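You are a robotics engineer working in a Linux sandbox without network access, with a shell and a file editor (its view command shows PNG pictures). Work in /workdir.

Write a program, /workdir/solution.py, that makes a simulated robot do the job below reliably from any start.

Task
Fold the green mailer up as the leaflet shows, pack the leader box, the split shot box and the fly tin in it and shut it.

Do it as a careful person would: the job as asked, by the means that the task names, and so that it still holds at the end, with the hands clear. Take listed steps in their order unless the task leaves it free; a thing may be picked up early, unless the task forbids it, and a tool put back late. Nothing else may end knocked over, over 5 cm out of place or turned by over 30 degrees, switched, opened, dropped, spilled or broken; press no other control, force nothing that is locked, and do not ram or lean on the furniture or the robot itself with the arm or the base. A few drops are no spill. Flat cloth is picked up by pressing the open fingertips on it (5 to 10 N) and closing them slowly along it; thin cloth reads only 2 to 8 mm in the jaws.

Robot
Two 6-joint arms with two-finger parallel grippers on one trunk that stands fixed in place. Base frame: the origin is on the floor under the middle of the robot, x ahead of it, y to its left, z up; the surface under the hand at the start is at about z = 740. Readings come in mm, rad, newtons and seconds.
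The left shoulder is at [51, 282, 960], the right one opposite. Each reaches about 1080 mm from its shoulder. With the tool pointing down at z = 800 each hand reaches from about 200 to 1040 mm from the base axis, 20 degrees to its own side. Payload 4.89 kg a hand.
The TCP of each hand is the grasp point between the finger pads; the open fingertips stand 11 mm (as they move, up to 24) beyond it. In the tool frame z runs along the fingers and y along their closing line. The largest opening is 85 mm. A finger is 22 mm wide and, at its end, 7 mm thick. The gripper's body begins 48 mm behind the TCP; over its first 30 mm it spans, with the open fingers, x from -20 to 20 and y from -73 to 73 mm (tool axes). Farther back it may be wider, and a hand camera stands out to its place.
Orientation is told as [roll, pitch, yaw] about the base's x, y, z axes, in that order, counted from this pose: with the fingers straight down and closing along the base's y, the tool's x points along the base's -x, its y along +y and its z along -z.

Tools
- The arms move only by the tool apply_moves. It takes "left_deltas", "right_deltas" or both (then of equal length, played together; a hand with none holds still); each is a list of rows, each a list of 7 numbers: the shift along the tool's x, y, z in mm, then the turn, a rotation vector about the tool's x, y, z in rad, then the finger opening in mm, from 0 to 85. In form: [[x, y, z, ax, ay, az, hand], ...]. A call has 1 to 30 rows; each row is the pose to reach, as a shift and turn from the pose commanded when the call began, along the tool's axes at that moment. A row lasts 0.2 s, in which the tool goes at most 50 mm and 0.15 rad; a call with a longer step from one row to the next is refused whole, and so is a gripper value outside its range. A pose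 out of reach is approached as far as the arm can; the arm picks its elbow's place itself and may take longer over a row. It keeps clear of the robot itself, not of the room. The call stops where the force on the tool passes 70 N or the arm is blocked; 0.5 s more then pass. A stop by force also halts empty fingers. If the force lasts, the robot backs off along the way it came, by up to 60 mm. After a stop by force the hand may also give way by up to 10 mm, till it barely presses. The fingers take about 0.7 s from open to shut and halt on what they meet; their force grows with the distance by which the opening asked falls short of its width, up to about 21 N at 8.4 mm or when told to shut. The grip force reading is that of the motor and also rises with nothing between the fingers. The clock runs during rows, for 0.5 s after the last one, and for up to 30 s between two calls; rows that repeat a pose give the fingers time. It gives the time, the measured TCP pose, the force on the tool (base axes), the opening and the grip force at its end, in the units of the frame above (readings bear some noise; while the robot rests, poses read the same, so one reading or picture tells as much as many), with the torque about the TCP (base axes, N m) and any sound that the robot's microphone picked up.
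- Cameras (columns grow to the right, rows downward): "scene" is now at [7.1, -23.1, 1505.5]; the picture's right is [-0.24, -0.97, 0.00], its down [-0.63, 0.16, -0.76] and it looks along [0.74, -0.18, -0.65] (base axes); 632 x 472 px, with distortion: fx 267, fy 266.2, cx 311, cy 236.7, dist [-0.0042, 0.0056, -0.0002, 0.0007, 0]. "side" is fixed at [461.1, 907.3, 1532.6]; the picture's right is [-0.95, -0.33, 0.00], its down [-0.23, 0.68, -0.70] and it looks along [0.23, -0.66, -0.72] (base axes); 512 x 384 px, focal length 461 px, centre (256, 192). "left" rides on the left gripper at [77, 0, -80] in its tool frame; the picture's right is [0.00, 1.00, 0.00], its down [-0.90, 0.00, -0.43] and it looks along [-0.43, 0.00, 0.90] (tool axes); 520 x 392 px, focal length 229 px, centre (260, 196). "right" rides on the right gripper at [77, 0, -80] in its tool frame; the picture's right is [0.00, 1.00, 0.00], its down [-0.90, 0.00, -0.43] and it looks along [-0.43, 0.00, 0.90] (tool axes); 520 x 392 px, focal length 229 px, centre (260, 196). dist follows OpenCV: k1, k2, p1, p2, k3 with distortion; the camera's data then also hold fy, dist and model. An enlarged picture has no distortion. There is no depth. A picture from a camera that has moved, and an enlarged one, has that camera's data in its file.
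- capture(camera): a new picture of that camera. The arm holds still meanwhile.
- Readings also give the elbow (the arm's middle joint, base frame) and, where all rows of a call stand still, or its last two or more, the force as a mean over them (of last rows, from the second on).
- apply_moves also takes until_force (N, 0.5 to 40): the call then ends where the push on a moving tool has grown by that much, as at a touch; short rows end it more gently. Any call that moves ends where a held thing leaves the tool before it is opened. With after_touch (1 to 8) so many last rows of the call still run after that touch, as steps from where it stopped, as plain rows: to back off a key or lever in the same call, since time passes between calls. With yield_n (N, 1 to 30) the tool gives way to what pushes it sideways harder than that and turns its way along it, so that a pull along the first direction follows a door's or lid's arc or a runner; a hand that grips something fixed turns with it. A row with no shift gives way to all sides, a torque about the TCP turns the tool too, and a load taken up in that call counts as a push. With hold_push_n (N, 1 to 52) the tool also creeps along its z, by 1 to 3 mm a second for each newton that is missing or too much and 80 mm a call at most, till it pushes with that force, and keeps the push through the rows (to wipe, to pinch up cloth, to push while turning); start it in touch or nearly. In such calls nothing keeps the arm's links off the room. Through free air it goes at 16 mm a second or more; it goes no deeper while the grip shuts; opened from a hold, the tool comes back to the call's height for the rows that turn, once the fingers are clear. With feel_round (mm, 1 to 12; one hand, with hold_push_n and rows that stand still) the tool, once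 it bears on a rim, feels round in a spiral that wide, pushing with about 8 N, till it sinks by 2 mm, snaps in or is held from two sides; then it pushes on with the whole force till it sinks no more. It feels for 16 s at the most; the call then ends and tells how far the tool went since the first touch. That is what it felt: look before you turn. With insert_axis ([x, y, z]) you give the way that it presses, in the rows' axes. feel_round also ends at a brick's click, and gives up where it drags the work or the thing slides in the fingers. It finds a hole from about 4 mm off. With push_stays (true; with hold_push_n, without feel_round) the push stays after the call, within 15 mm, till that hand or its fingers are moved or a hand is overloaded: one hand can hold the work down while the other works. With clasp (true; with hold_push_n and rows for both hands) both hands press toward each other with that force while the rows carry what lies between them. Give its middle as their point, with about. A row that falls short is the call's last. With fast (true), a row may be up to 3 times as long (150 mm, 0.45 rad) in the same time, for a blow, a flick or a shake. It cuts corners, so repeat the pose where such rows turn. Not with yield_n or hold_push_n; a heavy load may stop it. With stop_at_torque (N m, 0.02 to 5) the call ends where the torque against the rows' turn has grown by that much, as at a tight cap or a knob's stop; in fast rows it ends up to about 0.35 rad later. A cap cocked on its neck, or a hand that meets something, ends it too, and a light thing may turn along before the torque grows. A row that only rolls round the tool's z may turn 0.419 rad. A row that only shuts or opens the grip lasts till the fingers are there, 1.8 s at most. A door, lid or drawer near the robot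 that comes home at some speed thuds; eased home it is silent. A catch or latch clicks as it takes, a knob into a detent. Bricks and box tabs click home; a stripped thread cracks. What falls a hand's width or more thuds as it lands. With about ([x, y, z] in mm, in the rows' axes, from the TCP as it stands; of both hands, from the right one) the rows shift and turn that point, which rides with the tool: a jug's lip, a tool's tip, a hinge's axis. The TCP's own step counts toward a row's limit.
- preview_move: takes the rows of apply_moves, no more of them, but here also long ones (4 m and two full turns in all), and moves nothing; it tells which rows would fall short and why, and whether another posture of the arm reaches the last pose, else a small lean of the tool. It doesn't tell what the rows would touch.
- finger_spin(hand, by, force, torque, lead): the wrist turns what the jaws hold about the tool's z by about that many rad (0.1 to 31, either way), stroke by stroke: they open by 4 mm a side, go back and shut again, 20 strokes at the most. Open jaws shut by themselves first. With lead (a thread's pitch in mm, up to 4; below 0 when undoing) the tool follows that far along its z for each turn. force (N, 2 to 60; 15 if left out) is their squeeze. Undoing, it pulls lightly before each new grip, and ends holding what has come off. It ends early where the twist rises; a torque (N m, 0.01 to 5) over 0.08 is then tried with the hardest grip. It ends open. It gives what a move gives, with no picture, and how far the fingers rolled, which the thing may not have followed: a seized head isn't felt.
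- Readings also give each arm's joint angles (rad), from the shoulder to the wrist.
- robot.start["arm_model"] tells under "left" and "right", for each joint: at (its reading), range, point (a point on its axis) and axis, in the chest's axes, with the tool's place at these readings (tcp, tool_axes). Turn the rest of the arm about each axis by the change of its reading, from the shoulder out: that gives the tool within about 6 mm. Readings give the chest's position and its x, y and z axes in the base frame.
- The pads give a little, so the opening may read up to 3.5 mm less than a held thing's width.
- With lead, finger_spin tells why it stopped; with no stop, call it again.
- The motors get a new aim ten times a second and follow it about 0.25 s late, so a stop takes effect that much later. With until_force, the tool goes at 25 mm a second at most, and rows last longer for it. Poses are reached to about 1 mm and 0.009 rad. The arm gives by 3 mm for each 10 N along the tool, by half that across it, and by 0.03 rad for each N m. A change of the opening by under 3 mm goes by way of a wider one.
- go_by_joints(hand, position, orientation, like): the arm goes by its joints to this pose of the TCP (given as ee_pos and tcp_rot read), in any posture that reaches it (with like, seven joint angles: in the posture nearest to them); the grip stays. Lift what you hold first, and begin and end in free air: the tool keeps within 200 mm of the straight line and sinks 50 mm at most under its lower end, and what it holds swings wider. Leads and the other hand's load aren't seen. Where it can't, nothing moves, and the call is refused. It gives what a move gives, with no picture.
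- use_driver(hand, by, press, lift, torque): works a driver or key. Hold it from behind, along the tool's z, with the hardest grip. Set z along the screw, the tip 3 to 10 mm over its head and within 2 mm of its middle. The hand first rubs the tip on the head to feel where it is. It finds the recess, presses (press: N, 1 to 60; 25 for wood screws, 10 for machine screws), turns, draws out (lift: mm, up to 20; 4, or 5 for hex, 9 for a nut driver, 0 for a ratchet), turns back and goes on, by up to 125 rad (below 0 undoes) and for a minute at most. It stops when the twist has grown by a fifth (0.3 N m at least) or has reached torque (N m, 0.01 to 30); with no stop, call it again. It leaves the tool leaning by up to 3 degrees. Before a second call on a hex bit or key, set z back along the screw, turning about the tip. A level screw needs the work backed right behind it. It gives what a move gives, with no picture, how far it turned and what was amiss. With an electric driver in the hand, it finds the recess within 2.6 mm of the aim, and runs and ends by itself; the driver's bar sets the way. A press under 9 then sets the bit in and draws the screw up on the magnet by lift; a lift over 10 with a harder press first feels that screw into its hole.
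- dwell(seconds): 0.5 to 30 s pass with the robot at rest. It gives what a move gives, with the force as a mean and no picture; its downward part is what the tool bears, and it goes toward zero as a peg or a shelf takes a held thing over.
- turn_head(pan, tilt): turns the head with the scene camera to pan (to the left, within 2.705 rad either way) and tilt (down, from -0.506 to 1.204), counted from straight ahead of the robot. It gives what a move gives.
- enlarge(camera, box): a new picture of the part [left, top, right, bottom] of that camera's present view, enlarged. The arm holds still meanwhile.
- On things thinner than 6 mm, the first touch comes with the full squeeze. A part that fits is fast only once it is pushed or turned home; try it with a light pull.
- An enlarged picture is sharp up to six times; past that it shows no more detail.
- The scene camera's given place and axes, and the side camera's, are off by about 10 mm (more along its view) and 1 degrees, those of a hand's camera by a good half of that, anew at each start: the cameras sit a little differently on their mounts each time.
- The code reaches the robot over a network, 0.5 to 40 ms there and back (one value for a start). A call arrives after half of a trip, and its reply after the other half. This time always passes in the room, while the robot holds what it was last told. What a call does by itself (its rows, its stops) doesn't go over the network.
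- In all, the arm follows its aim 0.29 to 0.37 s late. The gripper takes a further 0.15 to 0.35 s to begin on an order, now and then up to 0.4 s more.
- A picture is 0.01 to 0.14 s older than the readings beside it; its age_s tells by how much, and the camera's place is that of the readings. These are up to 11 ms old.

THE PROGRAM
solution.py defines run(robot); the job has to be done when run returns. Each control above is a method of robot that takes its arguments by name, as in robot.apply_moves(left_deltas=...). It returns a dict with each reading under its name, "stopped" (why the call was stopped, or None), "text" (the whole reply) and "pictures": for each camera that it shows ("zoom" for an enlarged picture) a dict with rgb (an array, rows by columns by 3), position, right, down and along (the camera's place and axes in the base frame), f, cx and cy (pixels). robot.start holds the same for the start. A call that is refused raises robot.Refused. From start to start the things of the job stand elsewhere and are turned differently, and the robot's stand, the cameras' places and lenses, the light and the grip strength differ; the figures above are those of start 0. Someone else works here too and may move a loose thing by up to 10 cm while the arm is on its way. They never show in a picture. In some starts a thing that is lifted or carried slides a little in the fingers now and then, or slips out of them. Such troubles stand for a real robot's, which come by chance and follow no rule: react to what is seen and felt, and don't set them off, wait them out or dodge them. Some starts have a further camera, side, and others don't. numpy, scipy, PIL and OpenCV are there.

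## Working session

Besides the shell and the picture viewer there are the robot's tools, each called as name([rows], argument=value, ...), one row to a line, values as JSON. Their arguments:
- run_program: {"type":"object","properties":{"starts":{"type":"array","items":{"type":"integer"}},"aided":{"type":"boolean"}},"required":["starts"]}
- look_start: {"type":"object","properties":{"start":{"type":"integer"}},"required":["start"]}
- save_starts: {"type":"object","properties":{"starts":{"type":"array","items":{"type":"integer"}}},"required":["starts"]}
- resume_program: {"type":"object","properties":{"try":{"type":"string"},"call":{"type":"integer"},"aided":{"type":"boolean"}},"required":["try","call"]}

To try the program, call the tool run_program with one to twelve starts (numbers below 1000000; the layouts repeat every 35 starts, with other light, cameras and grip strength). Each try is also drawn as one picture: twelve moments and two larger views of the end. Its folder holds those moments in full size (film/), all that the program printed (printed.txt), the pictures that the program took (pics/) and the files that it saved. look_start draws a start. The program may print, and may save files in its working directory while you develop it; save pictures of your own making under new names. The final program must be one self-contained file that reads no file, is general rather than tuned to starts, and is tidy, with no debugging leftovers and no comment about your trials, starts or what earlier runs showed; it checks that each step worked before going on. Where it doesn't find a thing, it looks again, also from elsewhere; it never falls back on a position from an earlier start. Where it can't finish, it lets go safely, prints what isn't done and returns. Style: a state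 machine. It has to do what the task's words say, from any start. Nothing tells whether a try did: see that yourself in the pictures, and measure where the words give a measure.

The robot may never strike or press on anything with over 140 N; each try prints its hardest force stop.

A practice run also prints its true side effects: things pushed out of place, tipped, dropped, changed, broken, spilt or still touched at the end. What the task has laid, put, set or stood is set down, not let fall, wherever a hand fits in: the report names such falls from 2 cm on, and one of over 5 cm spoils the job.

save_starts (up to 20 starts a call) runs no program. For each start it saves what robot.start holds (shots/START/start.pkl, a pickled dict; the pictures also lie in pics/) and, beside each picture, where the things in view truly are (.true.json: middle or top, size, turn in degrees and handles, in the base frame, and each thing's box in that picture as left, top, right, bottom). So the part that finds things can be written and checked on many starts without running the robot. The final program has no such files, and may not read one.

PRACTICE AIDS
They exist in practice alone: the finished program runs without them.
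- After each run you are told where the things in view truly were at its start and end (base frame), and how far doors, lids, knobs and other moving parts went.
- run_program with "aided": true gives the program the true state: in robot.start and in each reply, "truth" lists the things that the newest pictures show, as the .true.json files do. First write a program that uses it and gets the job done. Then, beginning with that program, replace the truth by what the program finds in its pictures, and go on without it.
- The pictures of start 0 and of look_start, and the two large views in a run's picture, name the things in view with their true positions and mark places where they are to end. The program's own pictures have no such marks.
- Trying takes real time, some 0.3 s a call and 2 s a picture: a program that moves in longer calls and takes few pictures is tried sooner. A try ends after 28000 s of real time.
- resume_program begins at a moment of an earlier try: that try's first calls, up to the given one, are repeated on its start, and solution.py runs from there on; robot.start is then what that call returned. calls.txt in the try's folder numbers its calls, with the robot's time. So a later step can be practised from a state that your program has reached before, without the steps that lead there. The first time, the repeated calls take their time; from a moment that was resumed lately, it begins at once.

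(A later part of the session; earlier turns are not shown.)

```bash
cd /workdir && for s in 53 65 59; do echo $s; sed -n '/== shut_lid/,/== observe/p' runs/039_start$s/log.txt | sed -n '5,11p' | cut -c1-150; done; sed -n '/== pack leader/,/== observe/p' runs/039_start65/log.txt | cut -c1-170| head -9;  sed -n '/== pack split/,/== observe/p' runs/039_start53/log.txt | cut -c1-200 | head -10
```

```text
53
 331 t710 L(-10,60,156.1)g56 fL(-1,-1,4) | T=109
 332 t717 L(-10,-19,86.1)g46 fL(-0,-3,6) fR(3,-2,22) | F=84 T=116 lid=57 lwt=90
 333 t719 L(-10,-34,92.7)g64 fL(-0,2,2) | T=69 lid=59
 334 t722 L(-10,-38,66.7)g62 fL(-1,3,13) | T=39 lid=84
 335 t734 | T=34
 336 t736 L(-11,-40,94.7)g60 | T=57 lid=62
 337 t738 L(-179,-70,240.5)g85 | B=91 lid=52
65
 330 t733 L(-10,64,156.0)g55 fL(-1,-1,4) | T=110
 331 t740 L(-9,-17,85.3)g42 fL(1,-2,5) | T=116 lid=63
 332 t742 L(-10,-33,90.5)g61 fL(0,1,3) | T=71 lid=61
 333 t745 L(-9,-36,66.3)g62 fL(-1,3,14) | T=36 lid=84
 334 t758 | T=30
 335 t759 L(-9,-39,68.7)g64 fL(-0,-1,5) fR(1,-2,3) | T=48 stopped in row 3 (left hand): HELD
 336 t760 L(-10,-40,93.0)g61 R(102,-18,63.7)g52 fR(0,-3,34) | T=53 lid=64
59
 329 t713 L(-10,62,155.7)g56 fL(1,0,5) | T=110
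 330 t720 L(-10,-20,86.1)g42 fL(-1,-6,6) | M=(575,19,-87,0) T=116 lid=59 lwt=90
 331 t722 L(-9,-33,90.3)g60 fL(1,1,2) | T=101 lid=62
 332 t725 L(-9,-41,60.7)g60 fL(-0,0,5) | T=88 lid=91
 333 t737 | 
 334 t739 L(-9,-40,93.9)g60 | 
 335 t742 L(-177,-72,239.4)g85 | B=91
== pack leader box real 848
 236 t548 R(348,-32,100.2)g76 | 
>> close leader box 160 True [-22.3  -4.1 -18.1]
>> close leader box 65 True [-21.7  10.4  32.2]
 239 t549 R(341,-30,36.9)g76 | 
 240 t551 R(341,-32,6.9)g50 | lea=(612,-335,751,64,0)
 241 t552 R(341,-33,27.4)g40 | lea=(612,-335,748,64,0)
 242 t553 R(341,-32,27.4)g40 |  stopped in row 2 (right hand): HELD
 243 t556 L(-179,-75,239.9)g85 R(251,-40,99.5)g40 | 
== pack split shot box real 777
 268 t572 R(375,199,101.4)g64 | 
>> close split shot box 160 True [ 0.3 -0.4  0.3]
>> close split shot box 65 True [ 0.3 -0.5  0.3]
 271 t574 R(369,195,36.9)g64 | spl=(876,-329,748,-60,0)
 272 t576 R(369,196,6.3)g28 | spl=(874,-323,748,-59,0)
 273 t577 R(368,195,29.4)g28 | 
 274 t579 R(251,-41,98.4)g28 | 
 275 t582 R(-21,-20,99.7)g28 | 
 276 t584 R(-1,-13,15.5)g28 | 
```

```bash
cd /workdir; ls; ls dev runs | head -100; wc -l dev/*.py
```

```text
dev
dump.py
mont.py
my
pics
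runs
shots
solution.py
start0
dev:
chk.py
e1.py
e2.py
e3.py
last.sh
lay.py
ld.py
lib0.py
lib1.py
mk.sh
ortho.py
p1_core.py
p2_eyes.py
p3_bench.py
p4_job.py
run_a.txt
shim.py
t1.py
t2.py
t3.py
tile.py

runs:
003_start4
004_start4
005_start0
006_start0
007_start0
008_start0
009_start0
010_start0
010_start14
010_start20
011_start16
012_start16
013_start16
014_start16
015_start16
016_start16
017_start16
018_start16
019_start16
020_start16
021_start16
022_start16
023_start16
024_start16
025_start16
026_start16
027_start16
028_start16
029_start16
030_start16
031_start16
032_start16
033_start2
034_start2
035_start2
036_start2
037_start33
038_start33
039_start37
039_start42
039_start45
039_start48
039_start53
039_start59
039_start61
039_start65
   75 dev/chk.py
   19 dev/e1.py
   19 dev/e2.py
   17 dev/e3.py
   16 dev/lay.py
   22 dev/ld.py
   60 dev/lib0.py
   49 dev/lib1.py
   19 dev/ortho.py
  281 dev/p1_core.py
  341 dev/p2_eyes.py
  136 dev/p3_bench.py
  499 dev/p4_job.py
  110 dev/shim.py
   16 dev/t1.py
   26 dev/t2.py
   14 dev/t3.py
   11 dev/tile.py
 1730 total
```

```bash
cd /workdir; cat dev/p1_core.py
```

```text
"""Folds the green mailer, packs three things in it and shuts it.

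The mailer's frame has its origin on the table under the middle of the base panel,
u to the mailer's right, v toward its lid and z up. Lengths are mm, angles degrees.
"""
import re
from collections import namedtuple

import cv2
import numpy as np
from scipy.spatial.transform import Rotation

X, Y, Z = np.eye(3)
HANDS = ("left", "right")
HAND = {-1: "left", 1: "right"}
SIDE = {"left": -1, "right": 1}
TOOL_DOWN = np.diag([-1.0, 1.0, -1.0])
TABLE_Z = 740.0


class Failure(Exception):
    """A step that cannot be brought off."""


# ---------------------------------------------------------------- geometry

def vec(*values):
    return np.array(values, float)


def unit(a):
    a = np.asarray(a, float)
    return a / np.linalg.norm(a)


def cos_sin(degrees):
    return np.cos(np.radians(degrees)), np.sin(np.radians(degrees))


def turn(axis, degrees):
    return cv2.Rodrigues(unit(axis) * np.radians(degrees))[0]


def frame(rotation=np.eye(3), origin=(0, 0, 0)):
    f = np.eye(4)
    f[:3, :3], f[:3, 3] = rotation, origin
    return f


def carry(f, points):
    return np.asarray(points, float) @ f[:3, :3].T + f[:3, 3]


def table_frame(x, y, yaw):
    return frame(turn(Z, yaw), (x, y, TABLE_Z))


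def wrapped(degrees, period=360):
    return (degrees + period / 2) % period - period / 2


def lack(value, wanted):
    return np.maximum(0, wanted - value)


def widened(points, margin):
    return np.vstack([np.reshape(points, (-1, 3)) + (i * margin, j * margin, 0) for i in (-1, 1) for j in (-1, 1)])


def steps(start, end, size):
    """Evenly spaced values after start, up to and with end."""
    return np.linspace(start, end, max(1, int(np.ceil(abs(end - start) / size))) + 1)[1:]


# ---------------------------------------------------------------- the mailer

CARD = 3.0
Panel = namedtuple("Panel", "parent hinge outward length outline")


def build_panels():
    """The blank as it lies flat: each panel's crease, reach from it and outline."""
    def whole(half):
        return half + [(-u, v) for u, v in half[::-1]]

    def flip(points, su, sv):
        return [(su * u, sv * v) for u, v in points]

    wall = [(94.8, 51.6), (94.8, 114.0)]
    notch = [(10.7, 114.0), (9.2, 108.7), (5.3, 104.8), (1.0, 103.5)]
    ear = [(94.8, 54.6), (137, 55.3), (141, 59.3), (141, 96), (116.4, 110.6), (94.8, 112)]
    wing = [(87.1, 117.4), (99, 119.7), (112, 125.8), (129, 140.6), (141, 159), (141, 188), (87.1, 207.5)]
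    flap = [(82.5, 214), (82.5, 248), (80.8, 256.5), (76, 264), (68.5, 268.8), (60, 270.5)]
    table = {"base": (None, (0, 0), (0, 1), 0, whole([(98.2, -51.6), (98.2, 51.6)])),
             "front wall": ("base", (0, -51.6), (0, -1), 62.4, flip(whole(wall + notch), 1, -1)),
             "back wall": ("base", (0, 51.6), (0, 1), 62.8, whole(wall)),
             "lid": ("back wall", (0, 114.4), (0, 1), 99.6, whole([(87.1, 114.4), (87.1, 214)])),
             "tuck flap": ("lid", (0, 214), (0, 1), 56.5, whole(flap))}
    for s, side in HAND.items():
        out = (s, 0)
        for name, parent, u0, u1, v0, v1 in (("outer wall", "base", 98.2, 161.2, 52.7, 52.7),
                                             ("wall top", side + " outer wall", 161.2, 168.1, 48.3, 48),
                                             ("inner wall", side + " wall top", 168.1, 228.7, 48, 45.6)):
            outline = flip([(u0, -v0), (u1, -v1), (u1, v1), (u0, v0)], s, 1)
            table[f"{side} {name}"] = (parent, (s * u0, 0), out, u1 - u0, outline)
        table[side + " front ear"] = ("front wall", (s * 94.8, -78), out, 46.2, flip(ear, s, -1))
        table[side + " back ear"] = ("back wall", (s * 94.8, 78), out, 46.2, flip(ear, s, 1))
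        table[side + " lid wing"] = ("lid", (s * 87.1, 173), out, 53.9, flip(wing, s, 1))
    return {name: Panel(parent, vec(*hinge, CARD / 2), vec(*out, 0), length, np.array(outline, float))
            for name, (parent, hinge, out, length, outline) in table.items()}


PANELS = build_panels()

# Size, then how each thing is laid down: its middle, the side of the finger held higher, its height in the fingers.
Thing = namedtuple("Thing", "length width height berth high_side grip")
THINGS = {"leader box": Thing(75, 52, 17, (50, 3), 1, 3),
          "fly tin": Thing(53, 53, 18, (-52.5, 17), -1, 3),
          "split shot box": Thing(60, 40, 17, (1.5, -9), 1, 5.5)}


def panel_frames(angles):
    """For each panel, the frame that takes its flat points to where they are when folded so."""
    frames = {"base": np.eye(4)}
    for name, panel in PANELS.items():
        if panel.parent:
            rotation = turn(np.cross(panel.outward, Z), angles.get(name, 0.0))
            frames[name] = frames[panel.parent] @ frame(rotation, panel.hinge - rotation @ panel.hinge)
    return frames


# ---------------------------------------------------------------- the hands

Pose = namedtuple("Pose", "tip axes gap")
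PAD_HALF_WIDTH, PAD_THICKNESS = 11.0, 7.0


def tip_length(gap):
    return np.interp(gap, [0, 20, 40, 60, 72, 85], [23.8, 24.1, 22.3, 18.8, 15.5, 10.8])


def aim(wrist, camera):
    """Tool axes with the wrist in one direction from the tips and the camera toward another."""
    z = -unit(wrist)
    x = unit(vec(*camera) - z * (z @ vec(*camera)))
    return np.column_stack([x, np.cross(z, x), z])


def tip_corners(axes, gap=0.0):
    """The outer corners of the fingertips, from the middle between them."""
    return np.array([axes @ (i * PAD_HALF_WIDTH, j * (gap / 2 + PAD_THICKNESS), 0)
                     for i in (-1, 1) for j in (-1, 1)])


def reach_toward(axes, direction, gap=0.0):
    return (tip_corners(axes, gap) @ direction).max()


def finger_points(gap):
    """Points along the fingers' edges, in tool axes from the middle between the tips."""
    pad = [(11, 0, 37), (11, 0, 0), (11, 7, 0), (11, 7, 37), (19, 7, 42), (19, 7, 60)]
    back = [(7, 7, 3), (7, 13, 14), (7, 13, 35), (13, 23, 44), (13, 32, 51)]
    edge = np.vstack([np.linspace(a, b, 16) for line in (pad, back) for a, b in zip(line, line[1:])])
    return np.vstack([(edge + gap / 2 * Y) * (i, j, -1) for i in (-1, 1) for j in (-1, 1)])


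def within(outline, points):
    """Which of the points lie inside the outline."""
    a, b = outline, np.roll(outline, -1, axis=0)
    x, y = points[:, :1], points[:, 1:2]
    crosses = (a[:, 1] > y) != (b[:, 1] > y)
    beyond = ((b[:, 0] - a[:, 0]) * (y - a[:, 1]) > (x - a[:, 0]) * (b[:, 1] - a[:, 1])) == (b[:, 1] > a[:, 1])
    return (crosses & beyond).sum(axis=1) % 2 == 1


def touching(angles, name, spot, axes, gap=0.0):
    """The pose in which the fingers just touch a panel's outer face, the tips at a spot of the blank."""
    f = panel_frames(angles)[name]
    local = f[:3, :3].T @ axes
    corners = tip_corners(local, gap)
    weights = np.exp(corners[:, 2] / 2)
    tip = vec(*spot, 0) - weights @ corners / weights.sum()
    points = tip + finger_points(gap) @ local.T
    tip[2] -= points[within(PANELS[name].outline, points), 2].max()
    return Pose(carry(f, tip), axes, gap)


def placed(f, pose):
    return Pose(carry(f, pose.tip), f[:3, :3] @ pose.axes, pose.gap)


def shifted(pose, by=(0, 0, 0), gap=None):
    return Pose(pose.tip + vec(*by), pose.axes, pose.gap if gap is None else gap)


def pressing(pose, force):
    """Where to aim so that the springy arm, held up at this pose, exerts that force."""
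    along = pose.axes[:, 2]
    return shifted(pose, 0.23 * vec(*force) + 0.25 * along * (along @ vec(*force)))


class Hands:
    """Moves the fingertips along poses given in the base frame."""
    ROWS = 30

    def __init__(self, robot):
        self.robot, self.reading = robot, robot.start
        self.clicks = 0
        self.aimed = {}
        for hand in HANDS:
            self.adopt(hand, min(self.gap(hand), 85.0))

    def gap(self, hand):
        return self.reading[hand + "_finger_gap"]

    def force(self, hand):
        return vec(*self.reading[hand + "_ft_force"])

    def tool(self, hand):
        axes = Rotation.from_euler("xyz", self.reading[hand + "_tcp_rot"]).as_matrix() @ TOOL_DOWN
        return frame(axes, self.reading[hand + "_ee_pos"])

    def measured(self, hand, gap=None):
        gap = self.gap(hand) if gap is None else gap
        return placed(self.tool(hand), Pose(tip_length(gap) * Z, np.eye(3), gap))

    def adopt(self, hand, gap):
        self.aimed[hand] = self.measured(hand, gap)

    def note(self, reading):
        self.reading = reading
        self.clicks += "click" in reading["text"]

    def wait(self, seconds):
        self.note(self.robot.dwell(seconds=seconds))

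    def move(self, paths, step=45.0, spin=0.14):
        """Plays one list of poses for each hand given, in step. Tells whether they ran through."""
        rows, hiccups = self.interpolate(paths, step, spin), 0
        while any(rows.values()):
            batch = {hand: poses[:self.ROWS] for hand, poses in rows.items()}
            self.note(self.robot.apply_moves(**{hand + "_deltas": [self.delta(self.aimed[hand], pose) for pose in poses]
                                                for hand, poses in batch.items()}))
            stop = self.reading["stopped"] or ""
            if not stop and "short by" not in self.reading["text"]:
                self.aimed.update({hand: poses[-1] for hand, poses in batch.items()})
                rows = {hand: poses[self.ROWS:] for hand, poses in rows.items()}
                continue
            # A stop makes both hands go slack where they are, also one that was holding the work down.
            number = re.search(r"row (\d+)", stop)
            reached = int(number.group(1)) if number else self.ROWS
            rows = {hand: rows[hand][min(len(rows[hand]), reached) - 1:] if hand in rows else [self.aimed[hand]]
                    for hand in (HANDS if stop else rows)}
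            for hand, poses in rows.items():
                self.adopt(hand, poses[0].gap)
            hiccups += 1
            if "held thing" not in stop or hiccups > 6:
                return False
            rows = self.interpolate(rows, step, spin)
        return True

    def interpolate(self, paths, step, spin):
        rows = {hand: [self.aimed[hand]] for hand in paths}
        for i in range(max(map(len, paths.values()))):
            legs = {}
            for hand, path in paths.items():
                a, b = rows[hand][-1], path[min(i, len(path) - 1)]
                legs[hand] = a, b, Rotation.from_matrix(a.axes.T @ b.axes).as_rotvec()
            count = max(max(np.linalg.norm(self.delta(a, b)[:3]) / step, np.linalg.norm(twist) / spin, 1)
                        for a, b, twist in legs.values())
            for hand, (a, b, twist) in legs.items():
                rows[hand] += [Pose(a.tip + t * (b.tip - a.tip) + (1 - t) * (tip_length(b.gap) - tip_length(a.gap)) * a.axes[:, 2],
                                    a.axes @ cv2.Rodrigues(twist * t)[0], b.gap) for t in steps(0, 1, 1.0001 / count)]
        return {hand: poses[1:] for hand, poses in rows.items()}

    @staticmethod
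    def delta(start, end):
        a, b = (pose.tip - tip_length(pose.gap) * pose.axes[:, 2] for pose in (start, end))
        twist = Rotation.from_matrix(start.axes.T @ end.axes).as_rotvec()
        return [float(value) for value in (*start.axes.T @ (b - a), *twist, end.gap)]
```

```bash
cd /workdir; cat dev/p2_eyes.py
```

```text
# ---------------------------------------------------------------- pictures

CAMERAS = ("scene", "left", "right")


def sample(image, pixels):
    pixels = np.asarray(pixels, np.float32)
    return cv2.remap(image, pixels[..., 0], pixels[..., 1], cv2.INTER_LINEAR, borderMode=cv2.BORDER_REPLICATE)


def camera_frame(picture):
    return frame(np.column_stack([picture[key] for key in ("right", "down", "along")]), picture["position"])


def pinhole(pose, f, centre, points):
    local = carry(np.linalg.inv(pose), points)
    return centre + f * local[..., :2] / np.maximum(local[..., 2:], 1)


def tint(rgb):
    """Red and blue against green, as logarithms: much the same in light and in shade."""
    rgb = cv2.GaussianBlur(rgb.astype(np.float32), (0, 0), 0.7) + 4
    return np.log(rgb[..., [0, 2]] / rgb[..., 1:2])


class View:
    """A picture, with its colours told relative to that of the table."""

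    def __init__(self, camera, picture, wood, mounts):
        self.camera, self.mounts = camera, mounts
        self.given = camera_frame(picture)
        self.f, self.centre = picture["f"], vec(picture["cx"], picture["cy"]) - 0.5
        self.size = vec(*picture["rgb"].shape[1::-1])
        self.light = np.log(picture["rgb"].mean(axis=2, dtype=np.float32) + 4)
        self.tint = tint(picture["rgb"]) - np.float32(wood)
        self.green = np.clip(self.tint @ np.float32([-2.2, -1.2]), 0, 1)

    @property
    def pose(self):
        return self.given @ self.mounts[self.camera]

    def project(self, points):
        return pinhole(self.pose, self.f, self.centre, points)

    def shows(self, pixels, margin=0):
        return ((pixels >= margin) & (pixels <= self.size - 1 - margin)).all(axis=-1)


class Eyes:
    """Takes enlarged pictures and keeps what is learnt about the cameras."""

    def __init__(self, robot, hands):
        self.robot, self.hands = robot, hands
        self.lenses = dict(robot.start["pictures"])
        self.seats = {hand: np.linalg.inv(hands.tool(hand)) @ camera_frame(self.lenses[hand]) for hand in HANDS}
        self.mounts = {camera: np.eye(4) for camera in CAMERAS}
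        self.wood = {}
        self.bare_table = Chart((600, -500), (1000, 300), 10).points().reshape(-1, 3)

    def turn_head(self, pan, tilt):
        self.hands.note(self.robot.turn_head(pan=pan, tilt=tilt))
        self.lenses["scene"] = self.robot.capture(camera="scene")["pictures"]["scene"]

    def view(self, camera, points):
        """A view that just takes in the points."""
        lens = self.lenses[camera]
        pose = self.hands.tool(camera) @ self.seats[camera] if camera in HANDS else camera_frame(lens)
        pixels = pinhole(pose @ self.mounts[camera], lens["f"], vec(lens["cx"], lens["cy"]), points)
        size = vec(*lens["rgb"].shape[1::-1])
        low = np.clip(pixels.min(axis=0), 0, size - 40)
        high = np.clip(pixels.max(axis=0), low + 40, size)
        picture = self.robot.enlarge(camera=camera, box=[int(value) for value in (*low, *high)])["pictures"]["zoom"]
        if camera not in self.wood:
            plain = View(camera, picture, (0, 0), self.mounts)
            pixels = plain.project(self.bare_table)
            self.wood[camera] = np.median(sample(plain.tint, pixels[None, plain.shows(pixels)])[0], axis=0)
        return View(camera, picture, self.wood[camera], self.mounts)


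class Chart:
    """A grid on the table; its rows run along x and its columns along y."""

    def __init__(self, low, high, cell):
        self.low, self.cell = vec(*low), cell
        self.x, self.y = np.meshgrid(*(np.arange(a, b, cell) for a, b in zip(low, high)), indexing="ij")

    def points(self, height=0.0):
        return np.dstack([self.x, self.y, np.full(self.x.shape, TABLE_Z + height)])

    def pixels(self, view, height=0.0):
        return view.project(self.points(height))

    def cells(self, points):
        return ((np.asarray(points)[..., :2] - self.low) / self.cell)[..., ::-1]

    def cover(self, polygons):
        return filled(self.x.shape, [self.cells(polygon) for polygon in polygons])

    def distance(self, mask):
        return self.cell * cv2.distanceTransform(np.uint8(~mask), cv2.DIST_L2, 5)

    def away_from(self, point):
        return np.hypot(self.x - point[0], self.y - point[1])


TABLE = Chart((300, -860), (1200, 700), 4.0)


def filled(shape, polygons):
    mask = np.zeros(shape, np.uint8)
    for polygon in polygons:
        cv2.fillPoly(mask, [np.int32(np.clip(polygon, -1e4, 1e4) * 16)], 1, shift=4)
    return mask > 0


def patches(mask, least):
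    """The connected patches of a mask with at least so many cells, the largest first."""
    count, labels, stats, _ = cv2.connectedComponentsWithStats(np.uint8(mask))
    areas = stats[:, cv2.CC_STAT_AREA]
    return [labels == i for i in sorted(range(1, count), key=lambda i: -areas[i]) if areas[i] >= least]


def find_table(view):
    """The x of the table's near edge and the y of its right end."""
    light = cv2.blur(sample(view.light, TABLE.pixels(view)), (2, 2))
    x, y = TABLE.x[:, 0], TABLE.y[0]
    rise = np.median((np.roll(light, -2, 0) - np.roll(light, 2, 0))[:, abs(y) < 450], axis=1)
    edge = x[np.argmax(np.convolve(rise, np.ones(4), "same") * (x > 330) * (x < 750))]
    rise = np.median((np.roll(light, -2, 1) - np.roll(light, 2, 1))[x > edge + 100], axis=0)
    return edge, y[np.argmax(np.convolve(rise, np.ones(4), "same") * (y > -830) * (y < -450))]


def find_clutter(view):
    """Where the table is hidden by something, going by its colour and by dark marks."""
    pixels = TABLE.pixels(view)
    light = sample(view.light, pixels)
    marked = cv2.morphologyEx(light, cv2.MORPH_BLACKHAT, np.ones((7, 7), np.uint8)) > 0.22
    return marked | (np.linalg.norm(sample(view.tint, pixels) - np.float32([0.03, -0.07]), axis=2) > 0.21)


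# ---------------------------------------------------------------- seeing the mailer

def build_rim():
    """Points round every panel: its number, the point, the way out and whether the card is cut there."""
    rows = []
    for number, panel in enumerate(PANELS.values()):
        for a, b in zip(panel.outline, np.roll(panel.outline, -1, axis=0)):
            count = int(np.linalg.norm(b - a) / 7.5)
            out = unit((b - a)[::-1] * (1, -1))
            if within(panel.outline, ((a + b) / 2 + out / 2)[None])[0]:
                out = -out
            rows += [(number, *(a + (b - a) * (i + 0.5) / count), CARD / 2, *out, 0) for i in range(count)]
    rows = np.array(rows)
    joined = np.any([within(panel.outline, rows[:, 1:3] + rows[:, 4:6]) for panel in PANELS.values()], axis=0)
    return rows[:, 0].astype(int), rows[:, 1:4], rows[:, 4:7], ~joined


RIM_PANEL, RIM_POINT, RIM_OUT, RIM_CUT = build_rim()


class Mailer:
    """Where the mailer lies and how far each of its creases is folded."""

    def __init__(self, x, y, yaw, angles):
        self.x, self.y, self.yaw = x, y, yaw
        self.angles = {name: angles.get(name, 0.0) for name in PANELS if name != "base"}
        self.place = table_frame(x, y, yaw)
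        self.frames = self.place @ np.array(list(panel_frames(angles).values()))

    def bent(self, changes):
        return Mailer(self.x, self.y, self.yaw, {**self.angles, **changes})

    def moved(self, dx, dy, dyaw):
        return Mailer(self.x + dx, self.y + dy, self.yaw + dyaw, self.angles)

    def outlines(self):
        return [carry(f, np.insert(panel.outline, 2, CARD / 2, axis=1)) for f, panel in zip(self.frames, PANELS.values())]

    def rim(self, which, points):
        frames = self.frames[RIM_PANEL[which]]
        return np.einsum("nij,nj->ni", frames[:, :3, :3], points) + frames[:, :3, 3]

    def depth(self, eye, points):
        """How far behind each point the ray from the eye first meets the card."""
        distance = np.linalg.norm(points - eye, axis=1)
        first = np.full(len(points), np.inf)
        for inverse, panel in zip(np.linalg.inv(self.frames), PANELS.values()):
            start, ray = carry(inverse, eye), (points - eye) @ inverse[:3, :3].T
            t = (CARD / 2 - start[2]) / (ray[:, 2] + 1e-9)
            hit = (t > 0) & within(panel.outline, start + t[:, None] * ray)
            first[hit] = np.minimum(first, (t - 1) * distance)[hit]
        return first

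    def edges(self, view):
        """The rim points at which green should be seen to end, their pixels and a millimetre outward in pixels."""
        eye, every = view.pose[:3, 3], np.arange(len(RIM_POINT))
        rotations = self.frames[RIM_PANEL, :3, :3]
        sight = np.einsum("nij,ni->nj", rotations, eye - self.rim(every, RIM_POINT))
        distance = np.linalg.norm(sight, axis=1, keepdims=True)
        sight /= distance
        face = np.sign(sight[:, 2:])
        facing = (sight * RIM_OUT).sum(axis=1, keepdims=True)
        across = RIM_OUT * abs(sight[:, 2:]) - face * facing * Z
        across /= np.linalg.norm(across, axis=1, keepdims=True) + 1e-9
        flat = RIM_POINT + face * CARD / 2 * Z
        points, beyond = self.rim(every, flat), self.rim(every, flat + 4.5 * across)
        pixels = view.project(points)
        seen = (self.depth(eye, self.rim(every, flat - 2 * across)) > -1) & (abs(sight[:, 2]) > 0.12) & view.shows(pixels, 8)
        behind = self.depth(eye, beyond)
        seen &= np.isinf(behind) | (RIM_CUT & (facing[:, 0] > 0.4) & (behind > -5))
        return every[seen], flat[seen], pixels[seen], (view.project(beyond) - pixels)[seen] / 4.5


def edge_search(view, pixels, outward, reach):
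    """How far outward from each pixel the green ends, and how clearly."""
    offsets = np.arange(-reach - 1.5, reach + 1.51, 0.25)
    green = sample(view.green, pixels[:, None] + offsets[:, None] * outward[:, None])
    drop, offsets = green[:, :-12] - green[:, 12:], offsets[6:-6]
    best = np.argmax(cv2.blur(drop, (7, 1)) * (1 - 0.5 * (offsets / reach) ** 2), axis=1)
    return offsets[best], drop[np.arange(len(best)), best]


def support(mailer, views):
    """For every edge point that should be seen, its panel's number and whether it is seen."""
    numbers, found = [np.zeros(0, int)], [np.zeros(0, bool)]
    for view in views:
        which, _, pixels, outward = mailer.edges(view)
        if len(which):
            numbers.append(RIM_PANEL[which])
            found.append(edge_search(view, pixels, outward, 1.5)[1] > 0.3)
    return np.concatenate(numbers), np.concatenate(found)


def fit_edges(mailer, views, reaches, creases=(), cameras=()):
    """Fits the mailer's place, the named creases and the named cameras' mounts to the edges in the views."""
    mounts = views[0].mounts
    first = dict(mounts)
    spread = np.concatenate([(1, 30, 30, 10), np.full(len(creases), 6), np.tile((6, 6, 6, 0.7, 0.7, 0.7), len(cameras))])

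    def apply(change):
        for camera, six in zip(cameras, change[4 + len(creases):].reshape(-1, 6)):
            mounts[camera] = first[camera] @ frame(cv2.Rodrigues(np.radians(six[3:]))[0], six[:3])
        angles = {name: mailer.angles[name] + by for name, by in zip(creases, change[4:])}
        return Mailer(mailer.x + change[1], mailer.y + change[2], mailer.yaw + change[3], {**mailer.angles, **angles})

    def misses(change):
        model = apply(change)
        return np.concatenate([((view.project(model.rim(which, flat)) - found) * across).sum(axis=1) + change[0]
                               for view, which, flat, found, across in matches])

    change = np.zeros(len(spread))
    for reach in reaches:
        model, matches = apply(change), []
        for view in views:
            which, flat, pixels, outward = model.edges(view)
            if len(which):
                offset, clarity = edge_search(view, pixels, outward, reach)
                along = view.project(model.rim(which, flat + np.cross(RIM_OUT[which], Z))) - pixels
                across = along[:, ::-1] * (1, -1)
                across /= (across * outward).sum(axis=1, keepdims=True)
                clear = clarity > 0.3
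                matches.append((view, which[clear], flat[clear], (pixels + offset[:, None] * outward)[clear], across[clear]))
        if not matches:
            break
        miss = misses(change)
        slopes = np.column_stack([(misses(change + 0.05 * one) - miss) / 0.05 for one in np.eye(len(change))])
        step = np.zeros(len(change))
        for scale in np.geomspace(reach, max(0.8, reach / 5), 4):
            weighted = slopes.T * 0.3 / (1 + ((miss + slopes @ step) / scale) ** 2) ** 2
            step = -np.linalg.solve(weighted @ slopes + np.diag(spread ** -2.0), weighted @ miss + change / spread ** 2)
        change = change + step
    return apply(change)


def silhouette(mailer, view, shrink=3):
    return filled(view.green[::shrink, ::shrink].shape, [view.project(outline) / shrink for outline in mailer.outlines()])


def overlap(a, b):
    return (a & b).sum() / max(1, (a | b).sum())


def locate_mailer(view, angles):
    """Searches the whole view for a mailer folded so. Gives it and how well it matches."""
    def on_table(mask):
        ray = view.pose[:3, :3] @ vec(*(np.argwhere(mask).mean(axis=0)[::-1] - view.centre), view.f)
        return (view.pose[:3, 3] + ray * (TABLE_Z - view.pose[2, 3]) / ray[2])[:2]

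    best = None, 0.0
    green = cv2.morphologyEx(np.uint8(cv2.blur(view.green, (3, 3)) > 0.55), cv2.MORPH_OPEN, np.ones((3, 3), np.uint8))
    for patch in patches(green, 400)[:3]:
        middle = on_table(patch)
        for yaw in range(-270, 90, 6):
            mailer = Mailer(*middle, yaw, angles)
            shape = silhouette(mailer, view, 1)
            if shape.any():
                mailer = mailer.moved(*(middle - on_table(shape)), 0)
                best = max(best, (mailer, overlap(silhouette(mailer, view, 1), patch)), key=lambda pair: pair[1])
    return best


# ---------------------------------------------------------------- seeing the things

def thing_outline(name, lying):
    thing = THINGS[name]
    ring = np.column_stack(cos_sin(np.arange(0, 360, 15)))
    if thing.length > thing.width:
        ring /= abs(ring).max(axis=1, keepdims=True)
    return carry(lying, np.insert(ring * (thing.length / 2, thing.width / 2), 2, thing.height, axis=1))


def thing_colour(view, name):
    red, blue = view.tint[..., 0], view.tint[..., 1]
    if name == "leader box":
        return (red > 0.17) & (red + 0.3 * blue > 0.12)
    if name == "split shot box":
        return (blue > 0.42) & (red < -0.22)
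    return (red < -0.07) & (blue > 0.09) & (blue < 0.38) & (red > -0.33)


def find_thing(view, name, chart):
    """The frame of a thing on the chart and how well it matches, from the patch of its colour."""
    thing = THINGS[name]
    pixels = chart.pixels(view, thing.height)
    mask = (sample(np.float32(thing_colour(view, name)), pixels) > 0.5) & view.shows(pixels)
    mask = cv2.morphologyEx(np.uint8(mask), cv2.MORPH_CLOSE, np.ones((3, 3), np.uint8))
    eye, best = view.pose[:3, 3], (None, 0.0)
    for patch in patches(mask, 0.25 * thing.length * thing.width / chart.cell ** 2):
        top = cv2.convexHull(np.float32(np.column_stack([chart.x[patch], chart.y[patch]])))
        foot = np.float32(eye[:2] + (top - eye[:2]) * (eye[2] - TABLE_Z) / (eye[2] - TABLE_Z - thing.height))
        area, shape = cv2.intersectConvexConvex(top, foot)
        if not area:
            continue
        middle, sides, yaw = cv2.minAreaRect(shape)
        fullness = np.pi / 4 if thing.length == thing.width else 0.95
        match = np.exp(-abs(max(sides) / thing.length - 1) - abs(min(sides) / thing.width - 1) - abs(area / np.prod(sides) - fullness))
        if match > best[1]:
            best = table_frame(*middle, yaw + 90 * (sides[1] > sides[0])), match
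    return best
```

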